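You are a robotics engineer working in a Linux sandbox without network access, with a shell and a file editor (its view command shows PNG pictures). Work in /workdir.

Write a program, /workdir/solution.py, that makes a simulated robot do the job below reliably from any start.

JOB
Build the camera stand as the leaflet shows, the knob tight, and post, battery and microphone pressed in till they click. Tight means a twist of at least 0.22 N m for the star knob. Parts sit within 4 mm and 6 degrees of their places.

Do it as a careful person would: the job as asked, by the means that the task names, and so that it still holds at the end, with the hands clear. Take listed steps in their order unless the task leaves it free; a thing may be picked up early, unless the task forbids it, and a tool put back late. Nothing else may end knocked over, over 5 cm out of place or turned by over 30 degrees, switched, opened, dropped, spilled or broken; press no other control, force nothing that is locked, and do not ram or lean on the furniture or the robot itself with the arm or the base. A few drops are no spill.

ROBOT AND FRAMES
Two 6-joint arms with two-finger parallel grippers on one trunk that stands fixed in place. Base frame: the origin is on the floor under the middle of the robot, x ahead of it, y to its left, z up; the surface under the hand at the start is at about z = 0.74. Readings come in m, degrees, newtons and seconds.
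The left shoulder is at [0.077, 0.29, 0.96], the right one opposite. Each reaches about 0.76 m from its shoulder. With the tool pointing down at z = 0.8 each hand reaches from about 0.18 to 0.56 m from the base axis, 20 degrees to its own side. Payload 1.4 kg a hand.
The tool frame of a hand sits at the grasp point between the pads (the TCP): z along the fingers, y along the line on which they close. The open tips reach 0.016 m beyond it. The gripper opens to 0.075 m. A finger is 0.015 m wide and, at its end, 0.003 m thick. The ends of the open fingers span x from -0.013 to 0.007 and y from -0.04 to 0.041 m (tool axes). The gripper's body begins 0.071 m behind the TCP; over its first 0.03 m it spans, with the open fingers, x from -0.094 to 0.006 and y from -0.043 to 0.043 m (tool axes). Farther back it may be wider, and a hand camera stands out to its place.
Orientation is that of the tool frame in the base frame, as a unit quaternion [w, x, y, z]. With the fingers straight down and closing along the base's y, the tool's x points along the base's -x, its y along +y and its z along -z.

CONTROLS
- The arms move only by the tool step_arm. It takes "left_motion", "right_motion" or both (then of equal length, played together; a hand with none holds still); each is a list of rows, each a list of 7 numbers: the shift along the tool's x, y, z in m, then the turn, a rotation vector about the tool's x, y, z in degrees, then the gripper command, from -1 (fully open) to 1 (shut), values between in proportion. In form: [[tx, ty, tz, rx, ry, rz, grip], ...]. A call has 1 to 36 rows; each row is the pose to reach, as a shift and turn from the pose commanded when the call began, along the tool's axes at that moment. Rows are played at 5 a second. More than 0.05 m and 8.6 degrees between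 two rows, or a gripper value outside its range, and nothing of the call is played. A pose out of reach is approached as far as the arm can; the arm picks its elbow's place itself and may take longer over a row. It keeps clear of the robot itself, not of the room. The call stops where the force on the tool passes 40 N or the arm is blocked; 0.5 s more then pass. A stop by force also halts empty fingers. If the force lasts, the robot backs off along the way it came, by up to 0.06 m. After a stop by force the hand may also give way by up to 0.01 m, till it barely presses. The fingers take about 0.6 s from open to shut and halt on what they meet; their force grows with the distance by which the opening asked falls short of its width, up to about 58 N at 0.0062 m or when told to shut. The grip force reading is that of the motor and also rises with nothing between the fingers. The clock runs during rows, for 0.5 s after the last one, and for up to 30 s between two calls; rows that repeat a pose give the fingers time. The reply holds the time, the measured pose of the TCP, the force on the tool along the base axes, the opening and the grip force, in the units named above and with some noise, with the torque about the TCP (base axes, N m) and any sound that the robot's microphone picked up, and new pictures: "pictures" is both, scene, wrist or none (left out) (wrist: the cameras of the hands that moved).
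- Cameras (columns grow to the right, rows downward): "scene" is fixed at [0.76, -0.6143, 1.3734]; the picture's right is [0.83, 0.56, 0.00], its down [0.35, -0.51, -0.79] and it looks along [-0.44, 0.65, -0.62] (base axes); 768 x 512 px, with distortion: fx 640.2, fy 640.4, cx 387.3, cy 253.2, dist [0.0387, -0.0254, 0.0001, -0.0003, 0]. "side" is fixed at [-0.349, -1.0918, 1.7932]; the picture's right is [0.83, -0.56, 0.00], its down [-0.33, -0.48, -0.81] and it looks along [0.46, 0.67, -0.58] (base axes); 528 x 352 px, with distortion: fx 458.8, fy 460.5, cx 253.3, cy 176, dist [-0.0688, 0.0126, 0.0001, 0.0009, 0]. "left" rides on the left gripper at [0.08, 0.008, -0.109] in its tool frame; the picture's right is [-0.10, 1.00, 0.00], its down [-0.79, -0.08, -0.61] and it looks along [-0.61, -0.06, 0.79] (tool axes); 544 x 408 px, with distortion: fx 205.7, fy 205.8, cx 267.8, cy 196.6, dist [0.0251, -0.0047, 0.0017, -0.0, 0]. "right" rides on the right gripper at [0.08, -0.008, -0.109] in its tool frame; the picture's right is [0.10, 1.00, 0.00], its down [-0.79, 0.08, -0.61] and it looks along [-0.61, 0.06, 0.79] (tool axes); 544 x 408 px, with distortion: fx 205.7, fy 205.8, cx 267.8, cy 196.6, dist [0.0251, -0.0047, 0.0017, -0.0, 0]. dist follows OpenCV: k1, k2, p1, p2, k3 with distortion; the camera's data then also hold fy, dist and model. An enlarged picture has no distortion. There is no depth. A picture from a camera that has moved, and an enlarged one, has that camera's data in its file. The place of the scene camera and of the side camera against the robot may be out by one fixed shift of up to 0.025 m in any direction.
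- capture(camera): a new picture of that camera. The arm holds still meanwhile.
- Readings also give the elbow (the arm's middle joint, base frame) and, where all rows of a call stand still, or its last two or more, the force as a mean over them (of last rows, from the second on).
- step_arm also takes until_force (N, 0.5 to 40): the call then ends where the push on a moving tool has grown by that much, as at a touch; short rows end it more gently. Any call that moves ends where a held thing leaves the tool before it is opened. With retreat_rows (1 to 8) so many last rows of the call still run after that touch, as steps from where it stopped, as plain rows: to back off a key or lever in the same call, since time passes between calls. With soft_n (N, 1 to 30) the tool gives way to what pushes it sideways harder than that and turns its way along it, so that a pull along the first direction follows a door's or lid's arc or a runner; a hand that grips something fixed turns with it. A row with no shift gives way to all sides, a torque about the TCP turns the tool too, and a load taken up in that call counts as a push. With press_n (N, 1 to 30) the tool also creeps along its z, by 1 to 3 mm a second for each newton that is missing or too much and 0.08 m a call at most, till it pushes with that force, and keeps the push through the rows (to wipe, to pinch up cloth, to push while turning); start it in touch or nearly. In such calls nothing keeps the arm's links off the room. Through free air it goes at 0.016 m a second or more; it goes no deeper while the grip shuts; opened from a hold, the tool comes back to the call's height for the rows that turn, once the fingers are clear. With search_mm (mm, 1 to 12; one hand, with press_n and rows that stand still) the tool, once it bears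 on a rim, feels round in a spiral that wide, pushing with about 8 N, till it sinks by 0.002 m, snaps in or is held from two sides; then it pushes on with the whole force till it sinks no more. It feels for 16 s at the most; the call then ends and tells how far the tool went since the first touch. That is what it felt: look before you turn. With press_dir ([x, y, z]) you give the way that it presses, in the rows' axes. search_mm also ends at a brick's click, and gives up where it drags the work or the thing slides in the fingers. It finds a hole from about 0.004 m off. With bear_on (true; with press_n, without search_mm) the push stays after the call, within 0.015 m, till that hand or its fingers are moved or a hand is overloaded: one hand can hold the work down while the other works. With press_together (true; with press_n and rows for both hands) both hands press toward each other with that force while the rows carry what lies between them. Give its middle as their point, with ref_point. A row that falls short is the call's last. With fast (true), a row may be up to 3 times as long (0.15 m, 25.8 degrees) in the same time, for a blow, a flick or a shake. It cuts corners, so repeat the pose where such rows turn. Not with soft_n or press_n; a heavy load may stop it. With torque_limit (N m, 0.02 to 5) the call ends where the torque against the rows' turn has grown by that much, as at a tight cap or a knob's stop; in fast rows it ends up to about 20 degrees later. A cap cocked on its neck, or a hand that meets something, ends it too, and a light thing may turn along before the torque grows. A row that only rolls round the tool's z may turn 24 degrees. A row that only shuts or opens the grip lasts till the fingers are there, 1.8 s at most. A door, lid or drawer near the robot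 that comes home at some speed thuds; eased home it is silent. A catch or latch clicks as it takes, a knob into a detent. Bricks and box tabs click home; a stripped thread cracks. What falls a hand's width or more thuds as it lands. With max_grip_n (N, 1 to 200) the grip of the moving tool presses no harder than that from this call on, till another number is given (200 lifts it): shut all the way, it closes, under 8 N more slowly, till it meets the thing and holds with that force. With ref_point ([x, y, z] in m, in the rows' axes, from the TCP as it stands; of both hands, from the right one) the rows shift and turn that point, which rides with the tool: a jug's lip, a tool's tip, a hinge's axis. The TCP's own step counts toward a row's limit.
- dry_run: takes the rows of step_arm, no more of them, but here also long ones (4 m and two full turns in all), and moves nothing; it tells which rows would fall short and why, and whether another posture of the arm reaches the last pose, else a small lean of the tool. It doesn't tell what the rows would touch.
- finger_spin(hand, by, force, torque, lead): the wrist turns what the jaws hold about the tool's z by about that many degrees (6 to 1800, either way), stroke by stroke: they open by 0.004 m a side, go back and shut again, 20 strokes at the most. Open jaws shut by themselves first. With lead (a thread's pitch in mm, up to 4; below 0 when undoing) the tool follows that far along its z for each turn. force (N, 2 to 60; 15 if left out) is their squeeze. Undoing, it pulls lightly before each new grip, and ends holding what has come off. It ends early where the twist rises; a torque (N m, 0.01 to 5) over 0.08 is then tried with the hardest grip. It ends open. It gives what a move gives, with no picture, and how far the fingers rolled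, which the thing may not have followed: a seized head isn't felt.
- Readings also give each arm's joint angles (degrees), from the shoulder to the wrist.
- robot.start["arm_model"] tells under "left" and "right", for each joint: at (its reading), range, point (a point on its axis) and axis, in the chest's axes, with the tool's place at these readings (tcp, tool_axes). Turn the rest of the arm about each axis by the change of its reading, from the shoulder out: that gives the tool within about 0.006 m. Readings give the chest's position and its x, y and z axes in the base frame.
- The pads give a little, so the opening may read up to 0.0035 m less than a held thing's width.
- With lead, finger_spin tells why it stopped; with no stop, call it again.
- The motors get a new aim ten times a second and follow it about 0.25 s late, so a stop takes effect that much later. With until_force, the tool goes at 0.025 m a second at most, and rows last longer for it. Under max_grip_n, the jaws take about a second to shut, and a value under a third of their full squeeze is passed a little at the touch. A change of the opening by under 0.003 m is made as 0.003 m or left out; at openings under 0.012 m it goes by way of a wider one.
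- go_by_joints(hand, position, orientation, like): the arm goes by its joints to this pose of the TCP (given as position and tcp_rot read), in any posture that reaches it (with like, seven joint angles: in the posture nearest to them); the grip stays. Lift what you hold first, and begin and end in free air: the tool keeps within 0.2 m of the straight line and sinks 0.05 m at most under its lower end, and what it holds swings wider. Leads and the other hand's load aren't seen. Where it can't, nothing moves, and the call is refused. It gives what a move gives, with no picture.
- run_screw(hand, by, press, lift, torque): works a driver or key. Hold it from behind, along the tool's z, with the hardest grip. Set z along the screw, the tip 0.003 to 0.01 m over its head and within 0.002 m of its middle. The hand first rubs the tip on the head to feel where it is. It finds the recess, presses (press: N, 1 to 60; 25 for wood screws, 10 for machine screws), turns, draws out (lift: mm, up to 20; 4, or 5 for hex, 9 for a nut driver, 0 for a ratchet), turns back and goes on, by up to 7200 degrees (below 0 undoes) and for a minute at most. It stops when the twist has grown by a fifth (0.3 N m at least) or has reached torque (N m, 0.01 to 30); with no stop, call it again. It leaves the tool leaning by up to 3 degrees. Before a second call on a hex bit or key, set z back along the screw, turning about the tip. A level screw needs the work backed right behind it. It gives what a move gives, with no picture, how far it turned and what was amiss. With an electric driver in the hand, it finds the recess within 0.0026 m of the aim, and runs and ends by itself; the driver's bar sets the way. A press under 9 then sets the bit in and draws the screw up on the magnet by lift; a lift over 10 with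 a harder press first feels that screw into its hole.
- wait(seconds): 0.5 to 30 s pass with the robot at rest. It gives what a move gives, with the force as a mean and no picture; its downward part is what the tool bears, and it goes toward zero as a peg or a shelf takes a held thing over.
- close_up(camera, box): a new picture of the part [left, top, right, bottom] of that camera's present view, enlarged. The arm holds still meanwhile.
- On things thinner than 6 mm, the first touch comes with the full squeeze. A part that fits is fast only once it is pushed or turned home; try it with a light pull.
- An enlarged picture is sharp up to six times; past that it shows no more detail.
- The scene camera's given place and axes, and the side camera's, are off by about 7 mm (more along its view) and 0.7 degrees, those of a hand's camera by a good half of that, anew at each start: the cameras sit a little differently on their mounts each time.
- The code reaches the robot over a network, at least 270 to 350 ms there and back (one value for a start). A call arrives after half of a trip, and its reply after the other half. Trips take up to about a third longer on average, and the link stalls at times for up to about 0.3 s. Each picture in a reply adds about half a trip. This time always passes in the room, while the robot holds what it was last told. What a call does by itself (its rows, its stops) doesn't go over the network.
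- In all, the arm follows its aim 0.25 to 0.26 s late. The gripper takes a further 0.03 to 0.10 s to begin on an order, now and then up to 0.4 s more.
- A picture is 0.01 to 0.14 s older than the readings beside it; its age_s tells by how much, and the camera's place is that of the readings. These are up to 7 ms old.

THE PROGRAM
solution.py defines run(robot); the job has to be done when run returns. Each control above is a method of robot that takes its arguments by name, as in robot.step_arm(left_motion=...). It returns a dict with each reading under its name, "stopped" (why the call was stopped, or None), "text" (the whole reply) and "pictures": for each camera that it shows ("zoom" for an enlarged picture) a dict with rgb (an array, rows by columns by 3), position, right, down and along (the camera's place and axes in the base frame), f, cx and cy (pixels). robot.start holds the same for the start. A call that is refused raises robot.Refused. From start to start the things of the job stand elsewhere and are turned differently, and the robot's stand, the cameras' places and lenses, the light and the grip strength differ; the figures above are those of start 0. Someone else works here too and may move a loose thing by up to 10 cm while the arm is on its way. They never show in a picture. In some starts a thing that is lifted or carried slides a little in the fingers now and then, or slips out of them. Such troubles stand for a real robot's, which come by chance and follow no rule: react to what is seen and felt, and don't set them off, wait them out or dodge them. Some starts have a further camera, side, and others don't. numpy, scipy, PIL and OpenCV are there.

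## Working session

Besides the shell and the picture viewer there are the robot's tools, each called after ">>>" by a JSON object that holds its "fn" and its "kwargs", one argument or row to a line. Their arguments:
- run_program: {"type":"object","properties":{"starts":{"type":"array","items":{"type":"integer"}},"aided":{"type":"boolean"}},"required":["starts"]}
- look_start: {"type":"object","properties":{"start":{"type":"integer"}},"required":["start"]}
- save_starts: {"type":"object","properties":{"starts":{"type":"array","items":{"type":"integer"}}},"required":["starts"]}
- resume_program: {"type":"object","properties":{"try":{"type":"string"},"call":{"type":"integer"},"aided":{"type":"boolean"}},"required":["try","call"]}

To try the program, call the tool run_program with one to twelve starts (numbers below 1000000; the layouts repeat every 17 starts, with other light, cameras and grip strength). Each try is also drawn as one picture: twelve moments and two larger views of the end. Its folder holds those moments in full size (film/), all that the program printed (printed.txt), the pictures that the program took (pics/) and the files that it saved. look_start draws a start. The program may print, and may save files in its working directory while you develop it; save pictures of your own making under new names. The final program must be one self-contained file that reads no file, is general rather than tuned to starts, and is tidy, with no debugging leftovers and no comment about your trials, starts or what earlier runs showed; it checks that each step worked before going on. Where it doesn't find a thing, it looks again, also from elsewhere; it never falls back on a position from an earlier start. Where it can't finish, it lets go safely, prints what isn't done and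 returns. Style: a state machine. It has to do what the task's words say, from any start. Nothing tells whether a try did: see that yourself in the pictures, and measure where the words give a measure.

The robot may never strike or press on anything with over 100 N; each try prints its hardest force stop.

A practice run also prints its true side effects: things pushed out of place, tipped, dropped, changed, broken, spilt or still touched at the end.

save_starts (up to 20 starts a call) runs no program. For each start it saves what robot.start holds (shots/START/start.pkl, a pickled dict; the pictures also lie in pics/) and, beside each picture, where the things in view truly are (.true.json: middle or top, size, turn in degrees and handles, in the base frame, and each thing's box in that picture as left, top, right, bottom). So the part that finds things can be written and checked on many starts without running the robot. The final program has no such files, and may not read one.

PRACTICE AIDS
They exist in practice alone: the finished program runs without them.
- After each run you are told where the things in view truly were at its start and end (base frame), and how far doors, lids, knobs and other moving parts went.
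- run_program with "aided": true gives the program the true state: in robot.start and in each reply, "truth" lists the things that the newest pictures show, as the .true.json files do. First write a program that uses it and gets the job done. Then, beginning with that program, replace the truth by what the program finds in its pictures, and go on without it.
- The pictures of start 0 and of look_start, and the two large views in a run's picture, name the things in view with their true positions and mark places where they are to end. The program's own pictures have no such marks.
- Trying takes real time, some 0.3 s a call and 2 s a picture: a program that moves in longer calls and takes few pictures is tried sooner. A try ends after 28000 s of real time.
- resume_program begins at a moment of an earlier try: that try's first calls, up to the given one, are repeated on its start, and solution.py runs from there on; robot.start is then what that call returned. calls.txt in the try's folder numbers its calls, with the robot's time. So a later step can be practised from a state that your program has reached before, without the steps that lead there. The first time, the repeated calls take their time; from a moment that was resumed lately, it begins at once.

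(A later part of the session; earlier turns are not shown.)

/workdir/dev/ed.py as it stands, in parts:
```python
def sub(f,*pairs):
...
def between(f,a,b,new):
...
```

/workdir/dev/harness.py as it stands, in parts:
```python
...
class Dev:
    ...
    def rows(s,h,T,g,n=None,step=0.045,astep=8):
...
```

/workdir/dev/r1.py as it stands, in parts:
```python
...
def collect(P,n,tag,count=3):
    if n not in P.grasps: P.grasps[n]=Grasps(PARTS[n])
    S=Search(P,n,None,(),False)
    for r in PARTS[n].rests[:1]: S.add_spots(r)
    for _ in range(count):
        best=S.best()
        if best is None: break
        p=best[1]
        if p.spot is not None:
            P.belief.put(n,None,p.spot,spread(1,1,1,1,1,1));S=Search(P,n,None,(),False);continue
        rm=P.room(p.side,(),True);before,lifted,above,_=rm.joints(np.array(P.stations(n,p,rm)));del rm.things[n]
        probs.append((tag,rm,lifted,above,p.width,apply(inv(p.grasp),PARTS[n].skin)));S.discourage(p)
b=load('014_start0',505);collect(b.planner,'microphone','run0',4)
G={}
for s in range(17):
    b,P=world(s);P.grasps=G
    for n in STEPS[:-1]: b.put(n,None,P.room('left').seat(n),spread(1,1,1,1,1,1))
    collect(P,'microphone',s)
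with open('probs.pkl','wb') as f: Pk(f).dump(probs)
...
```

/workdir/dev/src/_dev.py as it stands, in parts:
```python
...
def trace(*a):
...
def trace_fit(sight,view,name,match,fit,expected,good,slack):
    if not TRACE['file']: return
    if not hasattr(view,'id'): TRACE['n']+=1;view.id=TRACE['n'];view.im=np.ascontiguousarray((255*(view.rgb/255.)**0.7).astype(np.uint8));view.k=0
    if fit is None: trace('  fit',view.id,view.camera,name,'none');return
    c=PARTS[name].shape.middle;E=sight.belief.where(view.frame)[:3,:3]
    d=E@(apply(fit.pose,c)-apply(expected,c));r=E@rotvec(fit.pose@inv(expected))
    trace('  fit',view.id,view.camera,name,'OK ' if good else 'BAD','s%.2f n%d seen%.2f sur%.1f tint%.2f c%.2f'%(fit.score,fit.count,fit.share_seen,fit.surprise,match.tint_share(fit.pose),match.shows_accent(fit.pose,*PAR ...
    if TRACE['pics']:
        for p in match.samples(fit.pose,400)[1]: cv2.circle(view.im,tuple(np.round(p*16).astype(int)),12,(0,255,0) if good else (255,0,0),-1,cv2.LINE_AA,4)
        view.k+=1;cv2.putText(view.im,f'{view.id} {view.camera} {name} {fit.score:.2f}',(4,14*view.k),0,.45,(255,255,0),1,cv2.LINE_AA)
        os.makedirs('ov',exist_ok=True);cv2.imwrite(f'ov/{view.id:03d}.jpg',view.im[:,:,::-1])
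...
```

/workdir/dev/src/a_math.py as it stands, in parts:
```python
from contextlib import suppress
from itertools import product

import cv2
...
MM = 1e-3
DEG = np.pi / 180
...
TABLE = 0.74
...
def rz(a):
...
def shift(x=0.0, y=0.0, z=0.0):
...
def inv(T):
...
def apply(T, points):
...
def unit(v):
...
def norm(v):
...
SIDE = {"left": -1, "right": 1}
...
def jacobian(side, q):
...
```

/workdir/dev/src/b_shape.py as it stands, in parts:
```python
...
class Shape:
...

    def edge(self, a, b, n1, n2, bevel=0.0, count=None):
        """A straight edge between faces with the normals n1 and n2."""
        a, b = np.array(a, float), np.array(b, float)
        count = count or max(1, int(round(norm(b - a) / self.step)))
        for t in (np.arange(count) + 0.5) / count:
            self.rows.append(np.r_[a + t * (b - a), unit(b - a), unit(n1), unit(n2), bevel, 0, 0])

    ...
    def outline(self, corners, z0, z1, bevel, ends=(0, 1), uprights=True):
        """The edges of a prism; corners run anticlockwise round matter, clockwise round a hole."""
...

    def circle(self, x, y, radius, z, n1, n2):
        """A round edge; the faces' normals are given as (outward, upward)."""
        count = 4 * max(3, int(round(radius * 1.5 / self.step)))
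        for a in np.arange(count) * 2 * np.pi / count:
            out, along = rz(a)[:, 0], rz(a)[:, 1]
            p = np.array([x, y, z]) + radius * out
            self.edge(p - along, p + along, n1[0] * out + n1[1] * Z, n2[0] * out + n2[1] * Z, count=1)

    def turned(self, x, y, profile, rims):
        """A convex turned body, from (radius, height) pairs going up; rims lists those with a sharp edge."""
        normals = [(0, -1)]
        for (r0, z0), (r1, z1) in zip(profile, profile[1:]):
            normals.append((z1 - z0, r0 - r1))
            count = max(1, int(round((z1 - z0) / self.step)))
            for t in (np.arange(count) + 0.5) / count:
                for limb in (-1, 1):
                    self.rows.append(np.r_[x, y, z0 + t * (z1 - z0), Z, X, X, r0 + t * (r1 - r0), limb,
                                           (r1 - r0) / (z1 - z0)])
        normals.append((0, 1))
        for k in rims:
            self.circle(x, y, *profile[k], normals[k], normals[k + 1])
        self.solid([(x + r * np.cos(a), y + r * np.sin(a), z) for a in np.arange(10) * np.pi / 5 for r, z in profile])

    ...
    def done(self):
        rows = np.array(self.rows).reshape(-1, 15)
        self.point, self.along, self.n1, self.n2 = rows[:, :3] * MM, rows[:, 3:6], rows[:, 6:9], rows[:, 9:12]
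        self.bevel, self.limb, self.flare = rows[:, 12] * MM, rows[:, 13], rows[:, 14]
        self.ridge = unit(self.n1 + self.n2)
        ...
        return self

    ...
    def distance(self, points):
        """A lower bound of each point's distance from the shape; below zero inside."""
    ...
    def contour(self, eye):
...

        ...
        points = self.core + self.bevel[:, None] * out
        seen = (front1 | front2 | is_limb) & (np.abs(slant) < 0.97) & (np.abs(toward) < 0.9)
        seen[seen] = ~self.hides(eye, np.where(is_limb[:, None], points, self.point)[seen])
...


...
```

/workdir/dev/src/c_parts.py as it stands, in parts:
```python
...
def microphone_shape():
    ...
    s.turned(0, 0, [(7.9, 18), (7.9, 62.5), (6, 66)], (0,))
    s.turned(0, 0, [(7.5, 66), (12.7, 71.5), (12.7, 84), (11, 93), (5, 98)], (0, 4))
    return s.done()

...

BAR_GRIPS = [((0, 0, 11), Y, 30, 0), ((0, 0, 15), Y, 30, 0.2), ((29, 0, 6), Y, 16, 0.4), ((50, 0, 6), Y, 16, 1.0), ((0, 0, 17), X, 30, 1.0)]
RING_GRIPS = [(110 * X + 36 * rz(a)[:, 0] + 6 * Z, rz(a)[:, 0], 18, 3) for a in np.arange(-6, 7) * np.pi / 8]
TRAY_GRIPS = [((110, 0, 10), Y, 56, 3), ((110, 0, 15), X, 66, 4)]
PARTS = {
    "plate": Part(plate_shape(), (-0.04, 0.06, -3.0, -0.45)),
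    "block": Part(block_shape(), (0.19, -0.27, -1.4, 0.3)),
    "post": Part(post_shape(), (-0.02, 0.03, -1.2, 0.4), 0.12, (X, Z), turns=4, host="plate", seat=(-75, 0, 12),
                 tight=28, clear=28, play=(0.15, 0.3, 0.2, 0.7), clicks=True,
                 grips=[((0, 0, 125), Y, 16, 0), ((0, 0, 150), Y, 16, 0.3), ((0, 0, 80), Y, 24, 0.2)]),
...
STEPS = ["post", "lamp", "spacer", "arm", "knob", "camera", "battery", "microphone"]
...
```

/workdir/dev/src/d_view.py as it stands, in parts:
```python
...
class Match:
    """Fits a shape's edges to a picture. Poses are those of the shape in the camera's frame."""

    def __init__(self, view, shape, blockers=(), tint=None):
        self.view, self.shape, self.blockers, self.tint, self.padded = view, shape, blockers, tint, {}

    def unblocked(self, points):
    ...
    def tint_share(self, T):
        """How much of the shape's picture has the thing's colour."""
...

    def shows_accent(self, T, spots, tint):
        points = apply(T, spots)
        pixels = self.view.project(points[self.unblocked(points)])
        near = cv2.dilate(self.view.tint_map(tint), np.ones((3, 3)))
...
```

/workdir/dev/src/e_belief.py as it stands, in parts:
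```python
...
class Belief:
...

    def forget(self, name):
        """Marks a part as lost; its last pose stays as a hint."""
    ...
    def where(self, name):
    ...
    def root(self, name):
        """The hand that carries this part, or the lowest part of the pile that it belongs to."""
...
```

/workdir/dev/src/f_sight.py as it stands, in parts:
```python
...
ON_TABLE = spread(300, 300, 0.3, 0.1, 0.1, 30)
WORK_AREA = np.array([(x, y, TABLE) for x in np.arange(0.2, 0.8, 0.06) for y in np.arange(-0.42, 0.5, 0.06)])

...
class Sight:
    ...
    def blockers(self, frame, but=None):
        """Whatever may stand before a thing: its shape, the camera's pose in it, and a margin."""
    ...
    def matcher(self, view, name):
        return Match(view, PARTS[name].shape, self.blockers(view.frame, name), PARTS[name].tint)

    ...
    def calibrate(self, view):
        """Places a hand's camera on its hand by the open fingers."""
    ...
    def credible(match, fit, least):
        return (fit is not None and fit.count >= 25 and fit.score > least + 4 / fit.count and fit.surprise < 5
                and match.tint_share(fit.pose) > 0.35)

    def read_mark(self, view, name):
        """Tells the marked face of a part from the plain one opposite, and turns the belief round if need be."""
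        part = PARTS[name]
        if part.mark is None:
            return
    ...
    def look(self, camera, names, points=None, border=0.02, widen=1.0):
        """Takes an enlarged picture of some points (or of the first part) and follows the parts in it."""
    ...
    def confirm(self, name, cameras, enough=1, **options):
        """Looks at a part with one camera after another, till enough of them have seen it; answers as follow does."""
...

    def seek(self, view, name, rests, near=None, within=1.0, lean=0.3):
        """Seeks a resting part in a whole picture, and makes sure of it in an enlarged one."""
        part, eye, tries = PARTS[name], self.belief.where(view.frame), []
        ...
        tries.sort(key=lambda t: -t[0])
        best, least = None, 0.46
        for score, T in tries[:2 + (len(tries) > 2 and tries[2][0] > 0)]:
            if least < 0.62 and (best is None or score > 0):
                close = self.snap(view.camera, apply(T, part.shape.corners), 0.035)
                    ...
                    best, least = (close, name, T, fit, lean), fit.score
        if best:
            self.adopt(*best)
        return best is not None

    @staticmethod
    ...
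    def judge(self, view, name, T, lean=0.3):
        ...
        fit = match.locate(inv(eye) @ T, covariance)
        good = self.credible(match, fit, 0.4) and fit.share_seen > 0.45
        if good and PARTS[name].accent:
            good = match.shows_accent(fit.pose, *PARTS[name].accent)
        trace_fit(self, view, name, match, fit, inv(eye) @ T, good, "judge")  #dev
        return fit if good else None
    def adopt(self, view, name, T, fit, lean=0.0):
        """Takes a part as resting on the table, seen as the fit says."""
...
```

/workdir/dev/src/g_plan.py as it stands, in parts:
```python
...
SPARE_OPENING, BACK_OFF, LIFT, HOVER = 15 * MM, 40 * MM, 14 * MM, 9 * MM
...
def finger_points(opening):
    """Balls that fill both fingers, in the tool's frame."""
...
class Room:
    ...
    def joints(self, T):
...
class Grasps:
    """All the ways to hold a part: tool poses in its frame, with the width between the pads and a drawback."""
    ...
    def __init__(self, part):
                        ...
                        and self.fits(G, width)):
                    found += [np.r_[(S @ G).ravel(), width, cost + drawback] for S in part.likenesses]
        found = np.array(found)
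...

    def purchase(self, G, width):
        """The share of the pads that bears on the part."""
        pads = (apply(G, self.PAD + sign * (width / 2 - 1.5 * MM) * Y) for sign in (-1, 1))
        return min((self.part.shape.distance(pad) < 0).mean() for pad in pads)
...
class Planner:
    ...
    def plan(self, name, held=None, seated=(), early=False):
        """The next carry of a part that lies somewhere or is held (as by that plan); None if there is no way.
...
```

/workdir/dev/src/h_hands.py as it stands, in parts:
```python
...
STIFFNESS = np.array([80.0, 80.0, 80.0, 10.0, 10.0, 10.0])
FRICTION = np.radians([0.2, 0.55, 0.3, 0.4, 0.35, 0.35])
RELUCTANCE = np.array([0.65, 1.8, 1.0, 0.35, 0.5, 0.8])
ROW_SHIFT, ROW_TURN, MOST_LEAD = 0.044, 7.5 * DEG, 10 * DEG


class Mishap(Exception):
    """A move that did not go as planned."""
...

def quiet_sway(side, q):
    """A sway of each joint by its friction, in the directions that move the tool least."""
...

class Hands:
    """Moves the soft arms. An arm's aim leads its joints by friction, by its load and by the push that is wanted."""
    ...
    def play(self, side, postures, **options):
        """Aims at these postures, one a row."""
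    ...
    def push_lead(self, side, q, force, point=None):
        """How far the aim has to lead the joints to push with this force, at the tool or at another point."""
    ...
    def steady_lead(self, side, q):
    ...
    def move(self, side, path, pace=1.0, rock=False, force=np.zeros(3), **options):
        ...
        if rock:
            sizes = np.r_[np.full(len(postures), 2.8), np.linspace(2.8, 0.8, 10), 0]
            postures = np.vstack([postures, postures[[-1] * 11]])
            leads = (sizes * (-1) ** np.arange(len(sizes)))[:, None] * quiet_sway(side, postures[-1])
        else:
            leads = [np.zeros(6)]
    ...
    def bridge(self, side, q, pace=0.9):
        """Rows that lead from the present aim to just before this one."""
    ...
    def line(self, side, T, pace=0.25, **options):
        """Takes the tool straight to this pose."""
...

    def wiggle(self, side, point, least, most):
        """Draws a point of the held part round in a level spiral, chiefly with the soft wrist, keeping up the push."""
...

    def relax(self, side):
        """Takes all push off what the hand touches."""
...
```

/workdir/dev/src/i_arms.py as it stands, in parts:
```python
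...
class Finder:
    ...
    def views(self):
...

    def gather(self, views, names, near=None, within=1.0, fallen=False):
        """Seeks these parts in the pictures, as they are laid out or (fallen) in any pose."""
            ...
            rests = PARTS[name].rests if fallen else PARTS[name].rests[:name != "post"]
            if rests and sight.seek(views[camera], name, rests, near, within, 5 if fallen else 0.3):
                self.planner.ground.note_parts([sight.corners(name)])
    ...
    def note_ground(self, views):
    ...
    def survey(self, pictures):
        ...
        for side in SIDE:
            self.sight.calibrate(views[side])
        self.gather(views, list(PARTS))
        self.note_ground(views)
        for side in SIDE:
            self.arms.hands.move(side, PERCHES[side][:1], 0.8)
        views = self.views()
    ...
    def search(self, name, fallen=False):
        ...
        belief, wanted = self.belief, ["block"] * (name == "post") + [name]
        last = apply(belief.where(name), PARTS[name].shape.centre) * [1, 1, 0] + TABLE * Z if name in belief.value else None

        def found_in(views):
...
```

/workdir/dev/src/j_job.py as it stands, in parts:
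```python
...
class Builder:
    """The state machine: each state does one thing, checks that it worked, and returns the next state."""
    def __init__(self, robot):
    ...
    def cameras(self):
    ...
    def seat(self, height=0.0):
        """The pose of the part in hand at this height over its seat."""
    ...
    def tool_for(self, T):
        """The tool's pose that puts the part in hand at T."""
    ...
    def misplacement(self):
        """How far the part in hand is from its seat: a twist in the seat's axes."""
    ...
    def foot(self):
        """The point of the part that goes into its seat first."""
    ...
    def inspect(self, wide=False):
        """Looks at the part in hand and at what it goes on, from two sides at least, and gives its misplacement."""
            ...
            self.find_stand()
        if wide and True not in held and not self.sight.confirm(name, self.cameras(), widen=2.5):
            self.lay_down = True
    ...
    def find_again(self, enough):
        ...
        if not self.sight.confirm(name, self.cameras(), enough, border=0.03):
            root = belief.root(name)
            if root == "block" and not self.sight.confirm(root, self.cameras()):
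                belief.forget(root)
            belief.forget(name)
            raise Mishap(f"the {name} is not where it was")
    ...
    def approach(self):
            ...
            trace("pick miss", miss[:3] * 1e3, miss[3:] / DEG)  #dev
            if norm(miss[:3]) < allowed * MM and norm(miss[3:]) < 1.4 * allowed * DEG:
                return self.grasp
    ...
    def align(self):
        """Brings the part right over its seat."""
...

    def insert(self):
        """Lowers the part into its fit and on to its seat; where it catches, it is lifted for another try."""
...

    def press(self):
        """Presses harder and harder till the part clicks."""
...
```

```bash
cd /workdir; for r in 020_start17 020_start30 020_start19; do echo $r; awk '/== align (battery|knob|microphone)/{p=1} /== (release|tighten|choose)/{p=0} p' runs/$r/log.txt | grep 'misplaced\|sunk\|wiggled\|home\|push\|MISHAP\|== align' | sed 's/sigma//; s/\[True.*//; s/\[None.*//' | cut -c1-130; done | head -120
```

```text
020_start17
353 == align knob call 200
353 misplaced [ 1.   -1.99 21.59] [-0.22 -0.12 -0.11]  [0.13 0.16 0.14] 
359 misplaced [-1.2  -0.76 15.94] [ 0.08  0.28 -0.04]  [0.15 0.14 0.15] 
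366 sunk [ 1.16  2.5  12.01] [-1.1  1.6  0.8]
373 wiggled [ 1.38  2.34 12.03] [-1.68  1.8   0.76]
380 wiggled [ 2.39  2.84 12.39] [ 1.22 -1.23  1.85]
380 misplaced [ 2.45  2.87 12.48] [ 0.9  -0.96  0.06]  [0.15 0.14 0.15] 
383 == align knob call 211
383 misplaced [ 2.21  2.99 19.89] [ 0.69 -0.82  0.13]  [0.11 0.12 0.13] 
389 misplaced [-0.62  0.18 14.9 ] [-0.11  0.04 -0.18]  [0.13 0.12 0.13] 
395 sunk [ 1.47  3.22 11.91] [ 0.3 -1.2  2.7]
402 wiggled [ 1.32  3.14 11.98] [-0.49  0.8   1.04]
409 wiggled [ 1.59  2.37 11.79] [-1.8   1.39  0.7 ]
409 misplaced [ 1.88  2.22 12.41] [ 0.72 -0.88  0.12]  [0.14 0.13 0.14] 
413 == align knob call 222
413 misplaced [ 1.32  1.78 19.19] [ 0.53 -0.73  0.16]  [0.11 0.12 0.13] 
418 misplaced [ 0.29  1.21 16.42] [ 0.02  0.   -0.  ]  [0.13 0.12 0.13] 
424 sunk [ 2.75  3.05 12.7 ] [ 3.9 -3.3  3.2]
432 wiggled [ 2.59  3.08 12.29] [-1.19  1.36  1.44]
439 wiggled [-0.53  0.87  7.81] [ 0.15 -0.94  1.55]
439 misplaced [-0.05  0.25  7.67] [ 0.33 -0.15  0.06]  [0.13 0.13 0.14] 
811 == align battery call 391
811 misplaced [-1.25  2.09 18.61] [0.35 0.36 0.58]  [0.15 0.18 0.18] 
817 misplaced [-1.26 -0.5  12.75] [-2.04 -0.11  0.56]  [0.21 0.23 0.23] 
823 misplaced [-0.21  0.42 11.69] [0.14 0.1  0.25]  [0.22 0.21 0.22] 
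829 sunk [-0.59  2.86  5.57] [-0.4 -0.8  1.3]
836 wiggled [-0.6   2.65  5.54] [-1.6  -0.43 -0.14]
843 wiggled [-1.6   4.87  5.9 ] [-0.53 -0.46  0.41]
843 misplaced [-0.28  5.38  5.85] [ 0.89  0.06 -0.17]  [0.13 0.16 0.16] 
847 == align battery call 405
847 misplaced [ 0.29  4.51 12.72] [ 0.81 -0.01 -0.19]  [0.12 0.14 0.15] 
852 misplaced [1.14 0.41 9.81] [-0.08 -0.16 -0.  ]  [0.29 0.18 0.17] 
858 sunk [0.81 2.21 5.56] [-2.5  0.3  1. ]
865 wiggled [0.37 3.24 5.76] [0.94 0.53 2.11]
872 wiggled [0.06 4.39 5.6 ] [-1.41 -1.46  0.  ]
872 misplaced [-0.14  4.84  6.17] [ 1.59  0.23 -0.17]  [0.11 0.14 0.16] 
876 == align battery call 416
876 misplaced [-0.27  4.02 14.17] [ 1.53  0.28 -0.09]  [0.11 0.14 0.14] 
881 misplaced [-1.04  0.1  11.08] [0.13 0.14 0.1 ]  [0.1  0.13 0.13] 
887 sunk [-0.76  1.64  5.88] [-0.9 -0.2 -0.1]
894 wiggled [-0.98  2.78  5.91] [-0.51 -0.57  0.89]
902 wiggled [-1.17  5.04  6.01] [-0.7  -0.07  0.22]
902 misplaced [-0.23  5.57  6.02] [ 1.72  0.33 -0.07]  [0.1  0.14 0.16] 
905 == align battery call 427
905 misplaced [ 0.1   5.58 13.7 ] [ 1.84  0.33 -0.13]  [0.11 0.13 0.14] 
910 misplaced [ 0.04 -0.78 11.69] [-0.03  0.18  0.2 ]  [0.1  0.14 0.13] 
916 sunk [0.66 0.12 3.74] [-0.5 -0.2  1.1]
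916 misplaced [-0.17  0.16  5.1 ] [ 2.93  0.28 -0.18]  [0.12 0.14 0.14] 
920 !! MISHAP the battery does not go in
926 == align battery call 442
926 misplaced [-0.47 -0.53 14.07] [-0.35 -0.25  0.12]  [0.12 0.15 0.15] 
932 misplaced [ 1.01  1.14 10.48] [-0.03 -0.27 -0.33]  [0.1  0.13 0.13] 
938 sunk [1.23 0.71 3.37] [0.6 0.6 0.9]
938 misplaced [-0.16 -0.37  3.49] [-1.15 -0.    0.16]  [0.2  0.23 0.31] 
943 push 19 [ 0.5  -2.25  1.8 ] [-1.73 -0.21  0.19] heard: snap
1036 == align microphone call 503
1036 misplaced [ 1.44  1.38 25.99] [-0.19 -1.03 -0.45]  [0.36 0.35 0.34] 
1042 misplaced [-0.38 -0.69 21.35] [-0.22 -0.24  0.16]  [0.35 0.36 0.34] 
1048 sunk [-0.53 -0.58 10.45] [-1.4  0.4 -1.4]
1052 home [-1.01 -0.17  0.65] [-0.5  0.2  0.2]
1057 push 19 [ 0.6   0.08 -0.97] [-0.18 -0.15 -0.13] heard: snap
020_start30
342 == align knob call 184
342 misplaced [-1.04  0.82 18.98] [-0.09 -0.09  0.13]  [0.1  0.15 0.12] 
348 misplaced [ 1.1  -0.42 15.31] [ 0.04 -0.15 -0.28]  [0.1  0.16 0.12] 
354 sunk [ 1.23  2.14 11.41] [ 2.4 -1.2  2.6]
361 wiggled [ 1.69  1.86 11.29] [-3.08  1.82 -0.07]
368 wiggled [ 1.    0.15 11.15] [-2.97  1.75 -0.17]
368 misplaced [ 0.52  0.69 11.79] [ 0.76 -0.46 -0.17]  [0.09 0.15 0.12] 
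372 == align knob call 195
372 misplaced [ 0.53  0.29 18.9 ] [ 0.72 -0.41 -0.11]  [0.09 0.14 0.11] 
377 misplaced [ 0.37  0.47 15.78] [ 0.28 -0.03 -0.24]  [0.09 0.15 0.11] 
383 sunk [ 0.96  1.81 11.45] [0.4 0.1 2.2]
391 wiggled [ 1.06  1.62 11.37] [ 1.44 -0.72  2.3 ]
398 wiggled [ 1.71  2.6  11.46] [ 2.68 -1.61  3.38]
398 misplaced [ 0.9   3.55 11.82] [ 1.27 -0.6   0.02]  [0.09 0.14 0.11] 
401 == align knob call 206
401 misplaced [ 0.29  2.4  19.26] [ 1.05 -0.52  0.11]  [0.08 0.13 0.11] 
407 misplaced [ 0.32 -0.1  14.78] [-0.2  -0.09 -0.06]  [0.09 0.14 0.11] 
413 sunk [ 1.21  1.96 11.54] [0.2 0.6 2.5]
420 wiggled [ 1.88  1.72 11.13] [-2.56  1.78 -0.26]
427 wiggled [ 1.74  1.05 11.25] [-2.52  1.63 -0.07]
427 misplaced [ 1.53  1.45 11.55] [ 0.9  -0.56 -0.08]  [0.09 0.14 0.11] 
431 == align knob call 217
431 misplaced [ 1.05  0.36 19.27] [ 0.72 -0.45 -0.03]  [0.08 0.12 0.11] 
436 misplaced [ 0.74 -0.2  15.73] [ 0.16 -0.11 -0.08]  [0.09 0.13 0.11] 
442 sunk [ 0.99  1.67 11.11] [-0.5  0.   1.4]
450 wiggled [ 0.65  1.18 11.04] [-2.81  2.04 -0.42]
457 wiggled [ 1.53  2.11 11.14] [-1.2   0.81  1.77]
457 misplaced [ 0.44  2.79 11.49] [ 1.01 -0.6  -0.03]  [0.09 0.14 0.11] 
460 !! MISHAP the knob does not go in
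467 == align knob call 234
467 misplaced [-0.91 -0.11 20.2 ] [ 0.02 -0.07 -0.03]  [0.08 0.12 0.1 ] 
473 misplaced [-0.26 -0.65 17.12] [-0.21 -0.06 -0.02]  [0.09 0.14 0.1 ] 
479 sunk [-0.54 -0.33  6.47] [-2.1  1.8 -1.6]
892 == align battery call 424
892 misplaced [ 0.77  0.34 14.06] [-0.41 -0.22 -0.27]  [0.34 0.12 0.26] 
898 misplaced [-0.15  0.46 10.78] [ 0.12 -0.1   0.01]  [0.27 0.1  0.21] 
904 sunk [-0.35  0.22  3.49] [1.9 1.5 2.7]
904 misplaced [0.99 0.47 4.32] [ 0.35 -2.07 -0.19]  [0.53 0.18 0.37] 
910 push 19 [ 0.62 -0.11  2.94] [ 0.01 -2.06 -0.14] heard: snap
1014 == align microphone call 482
1014 misplaced [ 0.32  0.49 24.25] [ 0.57 -0.53 -0.02]  [0.18 0.22 0.35] 
1020 misplaced [-0.27 -0.66 21.24] [-0.11 -0.21 -0.01]  [0.15 0.17 0.32] 
1027 sunk [-0.01 -0.99 11.05] [ 1.6 -0.4 -1.8]
1031 home [-1.24 -0.69  0.44] [-3.4 -0.3  1.7]
1036 push 19 [-0.29 -0.63 -0.91] [-0.06  0.04  0.04] heard: snap
020_start19
331 == align knob call 167
331 misplaced [ 0.55 -3.28 21.83] [-0.09  0.39  0.79]  [0.14 0.19 0.18] 
338 misplaced [-0.97  0.31 15.44] [ 0.02 -0.    0.05]  [0.09 0.12 0.11] 
344 sunk [-0.76  0.83  8.18] [ 2.7 -3.6  1.5]
344 misplaced [ 0.01 -0.01  7.74] [-0.06  0.19  0.1 ]  [0.1  0.14 0.13] 
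749 == align battery call 344
749 misplaced [ 3.92 -2.72 15.86] [-0.17  0.15  0.6 ]  [0.12 0.1  0.11] 
755 misplaced [ 0.39 -1.49 11.89] [-0.05 -0.27  0.05]  [0.11 0.09 0.09] 
761 sunk [-0.82 -3.67  6.08] [-1.8  0.9  0.3]
768 wiggled [-0.18 -3.52  6.06] [-2.62  2.05 -1.55]
776 wiggled [-1.33 -3.31  6.27] [ 1.35 -1.17  1.03]
```

```bash
cd /workdir; grep -l "search_mm" dev/*.py dev/src_bak*/*.py; grep -l "search" runs/*/calls.txt | head; ls runs | tr '\n' ' '
```

```text
002_start8 003_start8 004_start1 004_start10 004_start5 004_start8 005_start0 005_start16 005_start6 006_start0 006_start8 007_start0 010_start0 010_start6 011_start0 011_start1 011_start5 011_start6 012_start6 013_start6 014_start0 014_start1 014_start4 014_start5 014_start7 014_start8 015_start4 016_start4 017_start1 018_start1 019_start1 020_start17 020_start19 020_start20 020_start25 020_start26 020_start28 020_start29 020_start30 
```

```bash
cd /workdir/dev; cat > /tmp/e1.py <<'E'
from ed import *
# --- C: insertion
between('h_hands.py','    def wiggle(','    def relax(','''    def feel(self, side, T, point, least, most):
        """At the tool pose T, leans lightly on a point of the held part and draws it round in a level spiral."""
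        q = self.joints(side, T)
        J = jacobian(side, q)
        J = J[:3] + np.cross(J[3:].T, point - self.belief.where(side)[:3, 3]).T
        easiest = (J / STIFFNESS).T @ np.linalg.inv(J / STIFFNESS @ J.T)
        radii = np.r_[0, least / 2, np.linspace(least, most, 22), most * np.array([0.7, 0.4, 0.2]), np.zeros(6)]
        sways = dying_sway(side, q, len(radii))
        aim = q + self.steady_lead(side, q) + self.push_lead(side, q, -FEELING_FORCE * Z, point)
        self.play(side, self.bridge(side, aim, 0.1) + [aim + easiest @ (radius * rz(k * np.pi / 4)[:, 0]) + sway
                                                       for k, (radius, sway) in enumerate(zip(radii, sways))])

''')
between('h_hands.py','def quiet_sway(','class Hands:','''def dying_sway(side, q, count):
    """Rows of a sway of each joint by more than its friction, in the directions that move the tool least."""
    sways = FRICTION * list(product([1], *[(1, -1)] * 5))
    quiet = sways[np.argmin(np.linalg.norm(sways @ jacobian(side, q)[:3].T * [1, 1, 1.5], axis=1))]
    sizes = np.r_[np.full(count - 11, 2.8), np.linspace(2.8, 0.8, 10), 0]
    return (sizes * (-1) ** np.arange(count))[:, None] * quiet


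''')
sub('h_hands.py','''            sizes = np.r_[np.full(len(postures), 2.8), np.linspace(2.8, 0.8, 10), 0]
            postures = np.vstack([postures, postures[[-1] * 11]])
            leads = (sizes * (-1) ** np.arange(len(sizes)))[:, None] * quiet_sway(side, postures[-1])
''','''            postures = np.vstack([postures, postures[[-1] * 11]])
            leads = dying_sway(side, postures[-1], len(postures))
''','ROW_SHIFT, ROW_TURN, MOST_LEAD = 0.044, 7.5 * DEG, 10 * DEG','ROW_SHIFT, ROW_TURN, MOST_LEAD = 0.044, 7.5 * DEG, 10 * DEG\nFEELING_FORCE = 2.2')
between('j_job.py','    def insert(self):','    def press(self):','''    def entered(self, miss):
        depth = PARTS[self.name].tight - miss[2]
        return depth > 2.4 * MM or (depth > 1.5 * MM and norm(miss[:2]) < MM)

    def insert(self):
        """Lowers the part onto the mouth of its fit and feels its way in; failing that, lifts it for another try."""
        side, part, hands = self.side, PARTS[self.name], self.hands
        mouth, aside = self.seat(part.tight - MM), np.zeros(3)
        hands.line(side, self.tool_for(mouth), 0.05, rock=True)
        trace("sunk", self.misplacement()[:3] * 1e3, hands.forces[side])  #dev
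        for least, most in ((0.3, 1.5), (1, 3.5), (2.5, 6)):
            hands.feel(side, self.tool_for(shift(*aside) @ mouth), self.foot(), least * MM, most * MM)
            trace("wiggled", self.misplacement()[:3] * 1e3, hands.forces[side])  #dev
            if self.entered(self.misplacement()):
                break
            aside += 0.6 * ((mouth @ inv(self.plan.likeness))[:3, 3] - self.foot()) * [1, 1, 0]
        if self.misplacement()[2] > part.tight - 5 * MM and not self.entered(self.inspect()):
            return self.withdraw
        return self.lower if part.tight > 14 * MM else self.press if part.clicks else self.release

    def lower(self):
        """Slides the part down a long fit."""
        side, part, hands = self.side, PARTS[self.name], self.hands
        hands.line(side, self.tool_for(self.seat(-2 * MM)), 0.1, rock=True)
        trace("home", self.misplacement()[:3] * 1e3, hands.forces[side])  #dev
        if self.misplacement()[2] > (6 if part.clicks else 3) * MM:
            hands.feel(side, self.tool_for(self.seat(self.misplacement()[2] - 3 * MM)), self.foot(), MM, 4 * MM)
            hands.line(side, self.tool_for(self.seat(-2 * MM)), 0.1, rock=True)
            trace("home", self.misplacement()[:3] * 1e3, hands.forces[side])  #dev
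            if self.inspect()[2] > 9 * MM:
                return self.withdraw
        return self.press if part.clicks else self.release

    def withdraw(self):
        rise = PARTS[self.name].clear + HOVER - self.misplacement()[2]
        self.hands.line(self.side, shift(z=rise) @ self.belief.where(self.side), 0.15)
        self.tries += 1
        if self.tries % 3 == 0:
            self.lay_down = self.tries % 6 == 0
            raise Mishap(f"the {self.name} does not go in")
        return self.align

''')
sub('j_job.py','''        if wide and True not in held and not self.sight.confirm(name, self.cameras(), widen=2.5):''','''        if wide and True not in held and self.sight.confirm(name, self.cameras(), widen=2.5) is False:''')
# --- A: accent counts as colour, soft rims
sub('f_sight.py','''        return Match(view, PARTS[name].shape, self.blockers(view.frame, name), PARTS[name].tint)''','''        part = PARTS[name]
        return Match(view, part.shape, self.blockers(view.frame, name), part.tint, part.accent)''',
'''and match.tint_share(fit.pose) > 0.35)''','''and (match.tint_share(fit.pose) > 0.35 or match.shows_accent(fit.pose)))''',
'''        good = self.credible(match, fit, 0.4) and fit.share_seen > 0.45
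        if good and PARTS[name].accent:
            good = match.shows_accent(fit.pose, *PARTS[name].accent)
''','''        good = (self.credible(match, fit, 0.4) and fit.share_seen > 0.45
                and (match.accent is None or match.shows_accent(fit.pose)))
''')
sub('d_view.py','''    def __init__(self, view, shape, blockers=(), tint=None):
        self.view, self.shape, self.blockers, self.tint, self.padded = view, shape, blockers, tint, {}
''','''    def __init__(self, view, shape, blockers=(), tint=None, accent=None):
        self.view, self.shape, self.blockers, self.tint, self.accent = view, shape, blockers, tint, accent
        self.padded, self.possible, self.in_sight = {}, 1, 0
''','''    def shows_accent(self, T, spots, tint):
        points = apply(T, spots)
''','''    def shows_accent(self, T):
        if self.accent is None:
            return False
        spots, tint = self.accent
        points = apply(T, spots)
''')
sub('_dev.py',"match.shows_accent(fit.pose,*PARTS[name].accent) if PARTS[name].accent else 0","match.shows_accent(fit.pose)")
sub('b_shape.py','''    def edge(self, a, b, n1, n2, bevel=0.0, count=None):
        """A straight edge between faces with the normals n1 and n2."""''','''    def edge(self, a, b, n1, n2, bevel=0.0, count=None, soft=False):
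        """A straight edge between faces with the normals n1 and n2; a soft one shows only as an outline."""''',
'unit(n2), bevel, 0, 0])','unit(n2), bevel, 0, 0, soft])',
'def circle(self, x, y, radius, z, n1, n2):','def circle(self, x, y, radius, z, n1, n2, soft=False):',
'n2[0] * out + n2[1] * Z, count=1)','n2[0] * out + n2[1] * Z, 0, 1, soft)',
'''    def turned(self, x, y, profile, rims):
        """A convex turned body, from (radius, height) pairs going up; rims lists those with a sharp edge."""''','''    def turned(self, x, y, profile, rims, soft_rims=()):
        """A convex turned body, from (radius, height) pairs going up; rims lists those with an edge."""''',
'(r1 - r0) / (z1 - z0)])','(r1 - r0) / (z1 - z0), 0])',
'''        for k in rims:
            self.circle(x, y, *profile[k], normals[k], normals[k + 1])''','''        for k in rims + soft_rims:
            self.circle(x, y, *profile[k], normals[k], normals[k + 1], k in soft_rims)''',
'reshape(-1, 15)','reshape(-1, 16)',
'self.bevel, self.limb, self.flare = rows[:, 12] * MM, rows[:, 13], rows[:, 14]','self.bevel, self.limb, self.flare, self.soft = rows[:, 12] * MM, rows[:, 13], rows[:, 14], rows[:, 15] > 0',
'seen = (front1 | front2 | is_limb) & (np','seen = (is_outline | front1 & ~self.soft) & (np')
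sub('c_parts.py','(11, 93), (5, 98)], (0, 4))','(11, 93), (5, 98)], (0, 4), (1, 2, 3))',
'''((50, 0, 6), Y, 16, 1.0), ((0, 0, 17), X, 30, 1.0)]''','''((50, 0, 6), Y, 16, 1.0),
             ((0, 0, 17), X, 30, 1.0), ((0, 0, 19), X, 30, 1.3)]''')
# --- D: clearance of open fingers
sub('g_plan.py','''                    found += [np.r_[(S @ G).ravel(), width, cost + drawback] for S in part.likenesses]''','''                    total = cost + drawback + self.snugness(G, width)
                    found += [np.r_[(S @ G).ravel(), width, total] for S in part.likenesses]''',
'''    def purchase(self, G, width):''','''    def snugness(self, G, width):
        """The drawback of open fingers that come close to another piece of the part, or of pads that barely bear."""
        balls = finger_points(width + SPARE_OPENING)
        gap = (self.part.shape.distance(apply(G, balls[:, :3])) - balls[:, 3]).min()
        return 0.4 * max(3 - gap / MM, 0) + 4 * max(0.25 - self.purchase(G, width), 0)

    def purchase(self, G, width):''')
sub('j_job.py','if norm(miss[:3]) < allowed * MM and','if norm(miss[:3] * [1, 0.6, 1]) < allowed * MM and')
E
PYTHONPATH=. python3 /tmp/e1.py; python3 - <<'E'
import os;os.chdir('/workdir/dev')
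import sys;sys.path.insert(0,'.')
from base import *
for n in STEPS:
    t=time.time();g=Grasps(PARTS[n]);print(n,len(g.costs),np.percentile(g.costs,[0,25,50,75,100]),(g.costs>=3).mean(),round(time.time()-t,1))
g=Grasps(PARTS['knob']);p=np.array([g.purchase(G,w) for G,w in zip(g.poses,g.widths)]);print(np.percentile(p,[0,25,50,75,100]))
E
```

```text
post 1616 [0.   0.3  0.45 1.   1.3 ] 0.0 0.2
lamp 2176 [0.   1.15 3.15 4.07 5.13] 0.5767463235294118 1.4
spacer 2304 [0.   0.15 0.38 0.7  1.15] 0.0 0.2
arm 1270 [0.   0.55 1.2  3.   6.56] 0.2614173228346457 0.6
knob 1160 [1.   1.15 1.45 2.   2.  ] 0.0 0.1
camera 768 [0.   0.14 0.35 0.66 1.1 ] 0.0 0.2
battery 4608 [0.   0.28 0.48 0.84 1.67] 0.0 0.4
microphone 10176 [0.   0.25 0.6  1.05 1.6 ] 0.0 0.3
[0. 0. 0. 0. 0.]
```

```bash
cd /workdir/dev; cat > /tmp/e2.py <<'E'
from ed import *
sub('g_plan.py','(width / 2 - 1.5 * MM)','(width / 2 - 3.4 * MM)')
sub('e_belief.py','''    def forget(self, name):''','''    def snapshot(self):
        return deepcopy(vars(self))

    def restore(self, snapshot):
        vars(self).update(snapshot)

    def forget(self, name):''')
sub('a_math.py','from contextlib import suppress\n','from contextlib import suppress\nfrom copy import deepcopy\n')
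sub('f_sight.py','''    def seek(self, view, name, rests, near=None, within=1.0, lean=0.3):
        """Seeks a resting part in a whole picture, and makes sure of it in an enlarged one."""''','''    def seek(self, view, name, rests, near=None, within=1.0, lean=0.3, strict=False):
        """Seeks a resting part in a whole picture, and makes sure of it in an enlarged one and with other cameras."""''',
'''        best, least = None, 0.46
''','''        best, least = None, FAIR_SCORE
''','if least < 0.62 and','if least < SURE_SCORE and',
'''        if best:
            self.adopt(*best)
        return best is not None
''','''        if best is None:
            return False
        before, verdicts = self.belief.snapshot(), []
        self.adopt(*best)
        for camera in self.frames:
            if camera != view.camera and True not in verdicts:
                verdicts.append(self.look(camera, [name], border=0.03, widen=0)[name])
        trace("verdicts", name, round(least, 2), verdicts)  #dev
        if least + 0.2 * (True in verdicts) - 0.08 * verdicts.count(False) < (SURE_SCORE if strict else FAIR_SCORE):
            self.belief.restore(before)
        return name in self.belief
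''','''WORK_AREA = ''','''FAIR_SCORE, SURE_SCORE = 0.46, 0.62
WORK_AREA = ''')
sub('i_arms.py','''near=None, within=1.0, fallen=False):''','''near=None, within=1.0, fallen=False, strict=False):''',
'5 if fallen else 0.3):','5 if fallen else 0.3, strict):',
'''            self.sight.calibrate(views[side])
        self.gather(views, list(PARTS))
        self.note_ground(views)
        for side in SIDE:
            self.arms''','''            self.sight.calibrate(views[side])
        self.gather(views, list(PARTS), strict=True)
        self.note_ground(views)
        for side in SIDE:
            self.arms''',
'''        last = apply(belief.where(name), PARTS[name].shape.centre) * [1, 1, 0] + TABLE * Z if name in belief.value else None
''','''        last = None
        if name in belief.value:
            last = np.r_[apply(belief.where(name), PARTS[name].shape.centre)[:2], TABLE]
        if name == "post" and "block" in belief and self.sight.confirm("block", self.sight.frames) is False:
            belief.forget("block")
''')
sub('j_job.py','''            root = belief.root(name)
            if root == "block" and not self.sight.confirm(root, self.cameras()):
                belief.forget(root)
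''','')
E
PYTHONPATH=. python3 /tmp/e2.py
cat > x5.py <<'E'

def exp(self):
    for k in range(7):
        self.tries=0
        st=self.align()
        while st!=self.insert: st=st()
        st=self.insert();trace('RESULT',st.__name__,self.misplacement()[:3]*1e3)
        self.tries=0;self.withdraw()
Builder.exp=exp
E
python3 build.py dev True False 020_start30:184 exp +x5.py
```

```text
2899 lines
```

>>> {"fn": "resume_program", "kwargs": {
  "try": "020_start30",
  "call": 184
}}

```text
start 30: the program ran to its end; ended at 500 s after 68 calls; force stops 0; side effects: rig knob is still touched; picture: runs/021_start30/film.png
truly, at the start (base frame, m): stand plate middle [0.441, -0.021, 0.76], turned -91.0 degrees; ring lamp middle [0.607, -0.011, 0.75], turned 91.0 degrees; square spacer middle [0.338, 0.148, 0.754], turned 166.0 degrees; camera arm middle [0.303, -0.089, 0.75], turned -72.0 degrees; video camera middle [0.537, -0.192, 0.78], turned -25.0 degrees; square post middle [0.619, 0.199, 0.838], turned -98.0 degrees; star knob middle [0.375, 0.221, 0.753], turned -31.0 degrees; camera battery middle [0.283, -0.213, 0.75], turned 90.0 degrees; microphone middle [0.541, 0.17, 0.75], turned 97.0 degrees; post block middle [0.587, 0.203, 0.757], turned -98.0 degrees; swap box lid flap middle [0.44, -0.348, 0.741], turned to 0.0 degrees (shut 90.0, open 0.0); swap box left lid wing middle [0.324, -0.451, 0.741], turned to 0.0 degrees (shut 90.0, open 0.0); swap box lid middle [0.44, -0.454, 0.741], turned to 0.0 degrees (shut 90.0, open 0.0)
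truly, at the end (base frame, m): stand plate middle [0.441, -0.02, 0.76], turned -91.0 degrees; ring lamp middle [0.442, -0.015, 0.86], turned -90.0 degrees; square spacer middle [0.443, 0.054, 0.886], turned 180.0 degrees; camera arm middle [0.442, -0.009, 0.908], turned -90.0 degrees; video camera middle [0.537, -0.192, 0.78], turned -25.0 degrees; square post middle [0.443, 0.054, 0.842], turned -90.0 degrees; star knob middle [0.442, 0.055, 0.951], turned -31.0 degrees; camera battery middle [0.283, -0.213, 0.75], turned 90.0 degrees; microphone middle [0.541, 0.17, 0.75], turned 97.0 degrees; post block middle [0.586, 0.203, 0.757], turned -98.0 degrees; swap box lid flap middle [0.44, -0.348, 0.741], turned to 0.0 degrees (shut 90.0, open 0.0); swap box left lid wing middle [0.324, -0.451, 0.741], turned to 0.0 degrees (shut 90.0, open 0.0); swap box lid middle [0.44, -0.454, 0.741], turned to 0.0 degrees (shut 90.0, open 0.0); stand leaflet middle [0.801, -0.06, 0.873], turned -94.0 degrees; swap box left back ear middle [0.314, -0.566, 0.741], turned to 0.0 degrees (shut 90.0, open 0.0); swap box right lid wing middle [0.556, -0.451, 0.741], turned to 0.0 degrees (shut 90.0, open 0.0)
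truly, parts that move: swap box lid flap turns from 90 (shut) to 0 (open) degrees: 0 at the start, 0 to 0 on the way, 0 at the end; swap box left lid wing turns from 90 (shut) to 0 (open) degrees: 0 at the start, 0 to 0 on the way, 0 at the end; swap box lid turns from 90 (shut) to 0 (open) degrees: 0 at the start, 0 to 0 on the way, 0 at the end; swap box left back ear turns from 90 (shut) to 0 (open) degrees: 0 at the start, 0 to 0 on the way, 0 at the end; swap box right lid wing turns from 90 (shut) to 0 (open) degrees: 0 at the start, 0 to 0 on the way, 0 at the end; swap box back wall turns from 90 (shut) to 0 (open) degrees: -0 at the start, -0 to -0 on the way, -0 at the end; swap box right back ear turns from 90 (shut) to 0 (open) degrees: 0 at the start, 0 to 0 on the way, 0 at the end
```

```bash
cd /workdir; grep 'misplaced\|sunk\|wiggled\|home\|push\|MISHAP\|RESULT\|Error' runs/021_start30/log.txt | sed 's/sigma//; s/\[True.*//; s/\[None.*//' | cut -c1-110
```

```text
0 misplaced [-1.05  0.82 18.98] [-0.1  -0.07  0.13]  [0.1  0.15 0.12] 
348 misplaced [ 0.89 -0.7  16.29] [-0.06 -0.14 -0.43]  [0.1  0.17 0.13] 
354 sunk [ 1.03  1.14 11.82] [ 2.2 -0.6  0.4]
362 wiggled [ 0.13 -0.97  7.05] [-2.7  1.6 -0.6]
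362 misplaced [-0.66 -0.28  7.18] [-0.22  0.29 -0.25]  [0.1  0.15 0.13] 
362 RESULT release [-0.66 -0.28  7.18]
366 misplaced [-0.85 -0.3  17.88] [-0.46  0.41 -0.31]  [0.1  0.18 0.13] 
371 misplaced [ 0.76 -0.39 15.68] [-0.06 -0.16 -0.24]  [0.1  0.17 0.12] 
377 sunk [-0.23 -0.54 11.59] [-0.5  0.7 -1.7]
384 wiggled [-0.17 -0.77  7.07] [-0.7  0.6 -0.4]
384 misplaced [-0.82 -0.36  7.14] [-0.29  0.22  0.01]  [0.09 0.16 0.12] 
384 RESULT release [-0.82 -0.36  7.14]
388 misplaced [-1.21 -0.59 18.81] [-0.51  0.32  0.06]  [0.1  0.18 0.13] 
394 misplaced [ 0.25 -0.43 14.35] [-0.2  -0.08 -0.06]  [0.09 0.17 0.12] 
399 sunk [-0.53 -0.37 11.19] [-0.1 -0.4 -0.8]
407 wiggled [-0.54 -0.88  7.31] [-0.7  0.3 -0.5]
407 misplaced [-0.94 -0.31  7.18] [-0.37  0.26  0.07]  [0.09 0.16 0.12] 
407 RESULT release [-0.94 -0.31  7.18]
411 misplaced [-0.92 -0.07 17.72] [-0.4   0.32  0.06]  [0.1  0.19 0.13] 
416 misplaced [-0.39  0.06 16.58] [ 0.15  0.03 -0.07]  [0.09 0.19 0.13] 
422 sunk [-0.1  -0.22 11.88] [-1.5 -0.3 -0.5]
430 wiggled [-0.82 -0.41  7.51] [ 4.8 -3.2  2.3]
430 misplaced [-0.9  -0.33  7.26] [-0.23  0.41  0.  ]  [0.09 0.17 0.13] 
430 RESULT release [-0.9  -0.33  7.26]
434 misplaced [-1.57 -1.34 17.94] [-0.66  0.59 -0.02]  [0.1  0.19 0.14] 
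439 misplaced [ 0.91 -0.13 15.57] [ 0.04 -0.1   0.03]  [0.09 0.19 0.13] 
445 sunk [ 0.83 -0.03 12.22] [ 0.5 -0.2 -0.3]
452 wiggled [-0.15 -0.93  6.97] [ 2.3 -1.9  1.5]
452 RESULT release [-0.15 -0.93  6.97]
455 misplaced [-1.23 -1.04 19.09] [-0.57  0.52  0.02]  [0.1  0.2  0.14] 
460 misplaced [ 0.2  -1.32 16.87] [-0.1  -0.03 -0.3 ]  [0.1  0.2  0.14] 
466 sunk [ 0.78  0.63 11.9 ] [ 0.9 -0.9  1.5]
474 wiggled [-0.27 -0.81  7.31] [-0.9  0.1  2.2]
474 misplaced [-0.95 -0.36  7.19] [-0.33  0.29  0.02]  [0.09 0.19 0.14] 
474 RESULT release [-0.95 -0.36  7.19]
478 misplaced [-1.27 -0.45 19.32] [-0.45  0.34  0.01]  [0.1  0.21 0.14] 
483 misplaced [-0.14  0.32 14.75] [ 0.12 -0.15  0.15]  [0.09 0.2  0.14] 
489 sunk [-0.21  0.45 11.89] [-0.4 -0.1 -0.9]
496 wiggled [-1.22 -0.67  7.62] [-0.7  0.8 -0.5]
496 misplaced [-1.05 -0.45  7.22] [-0.38  0.27  0.03]  [0.09 0.19 0.14] 
496 RESULT release [-1.05 -0.45  7.22]
```

```bash
cd /workdir/dev; python3 build.py dev True False 020_start17:391 exp +x5.py
```

```text
2899 lines
```

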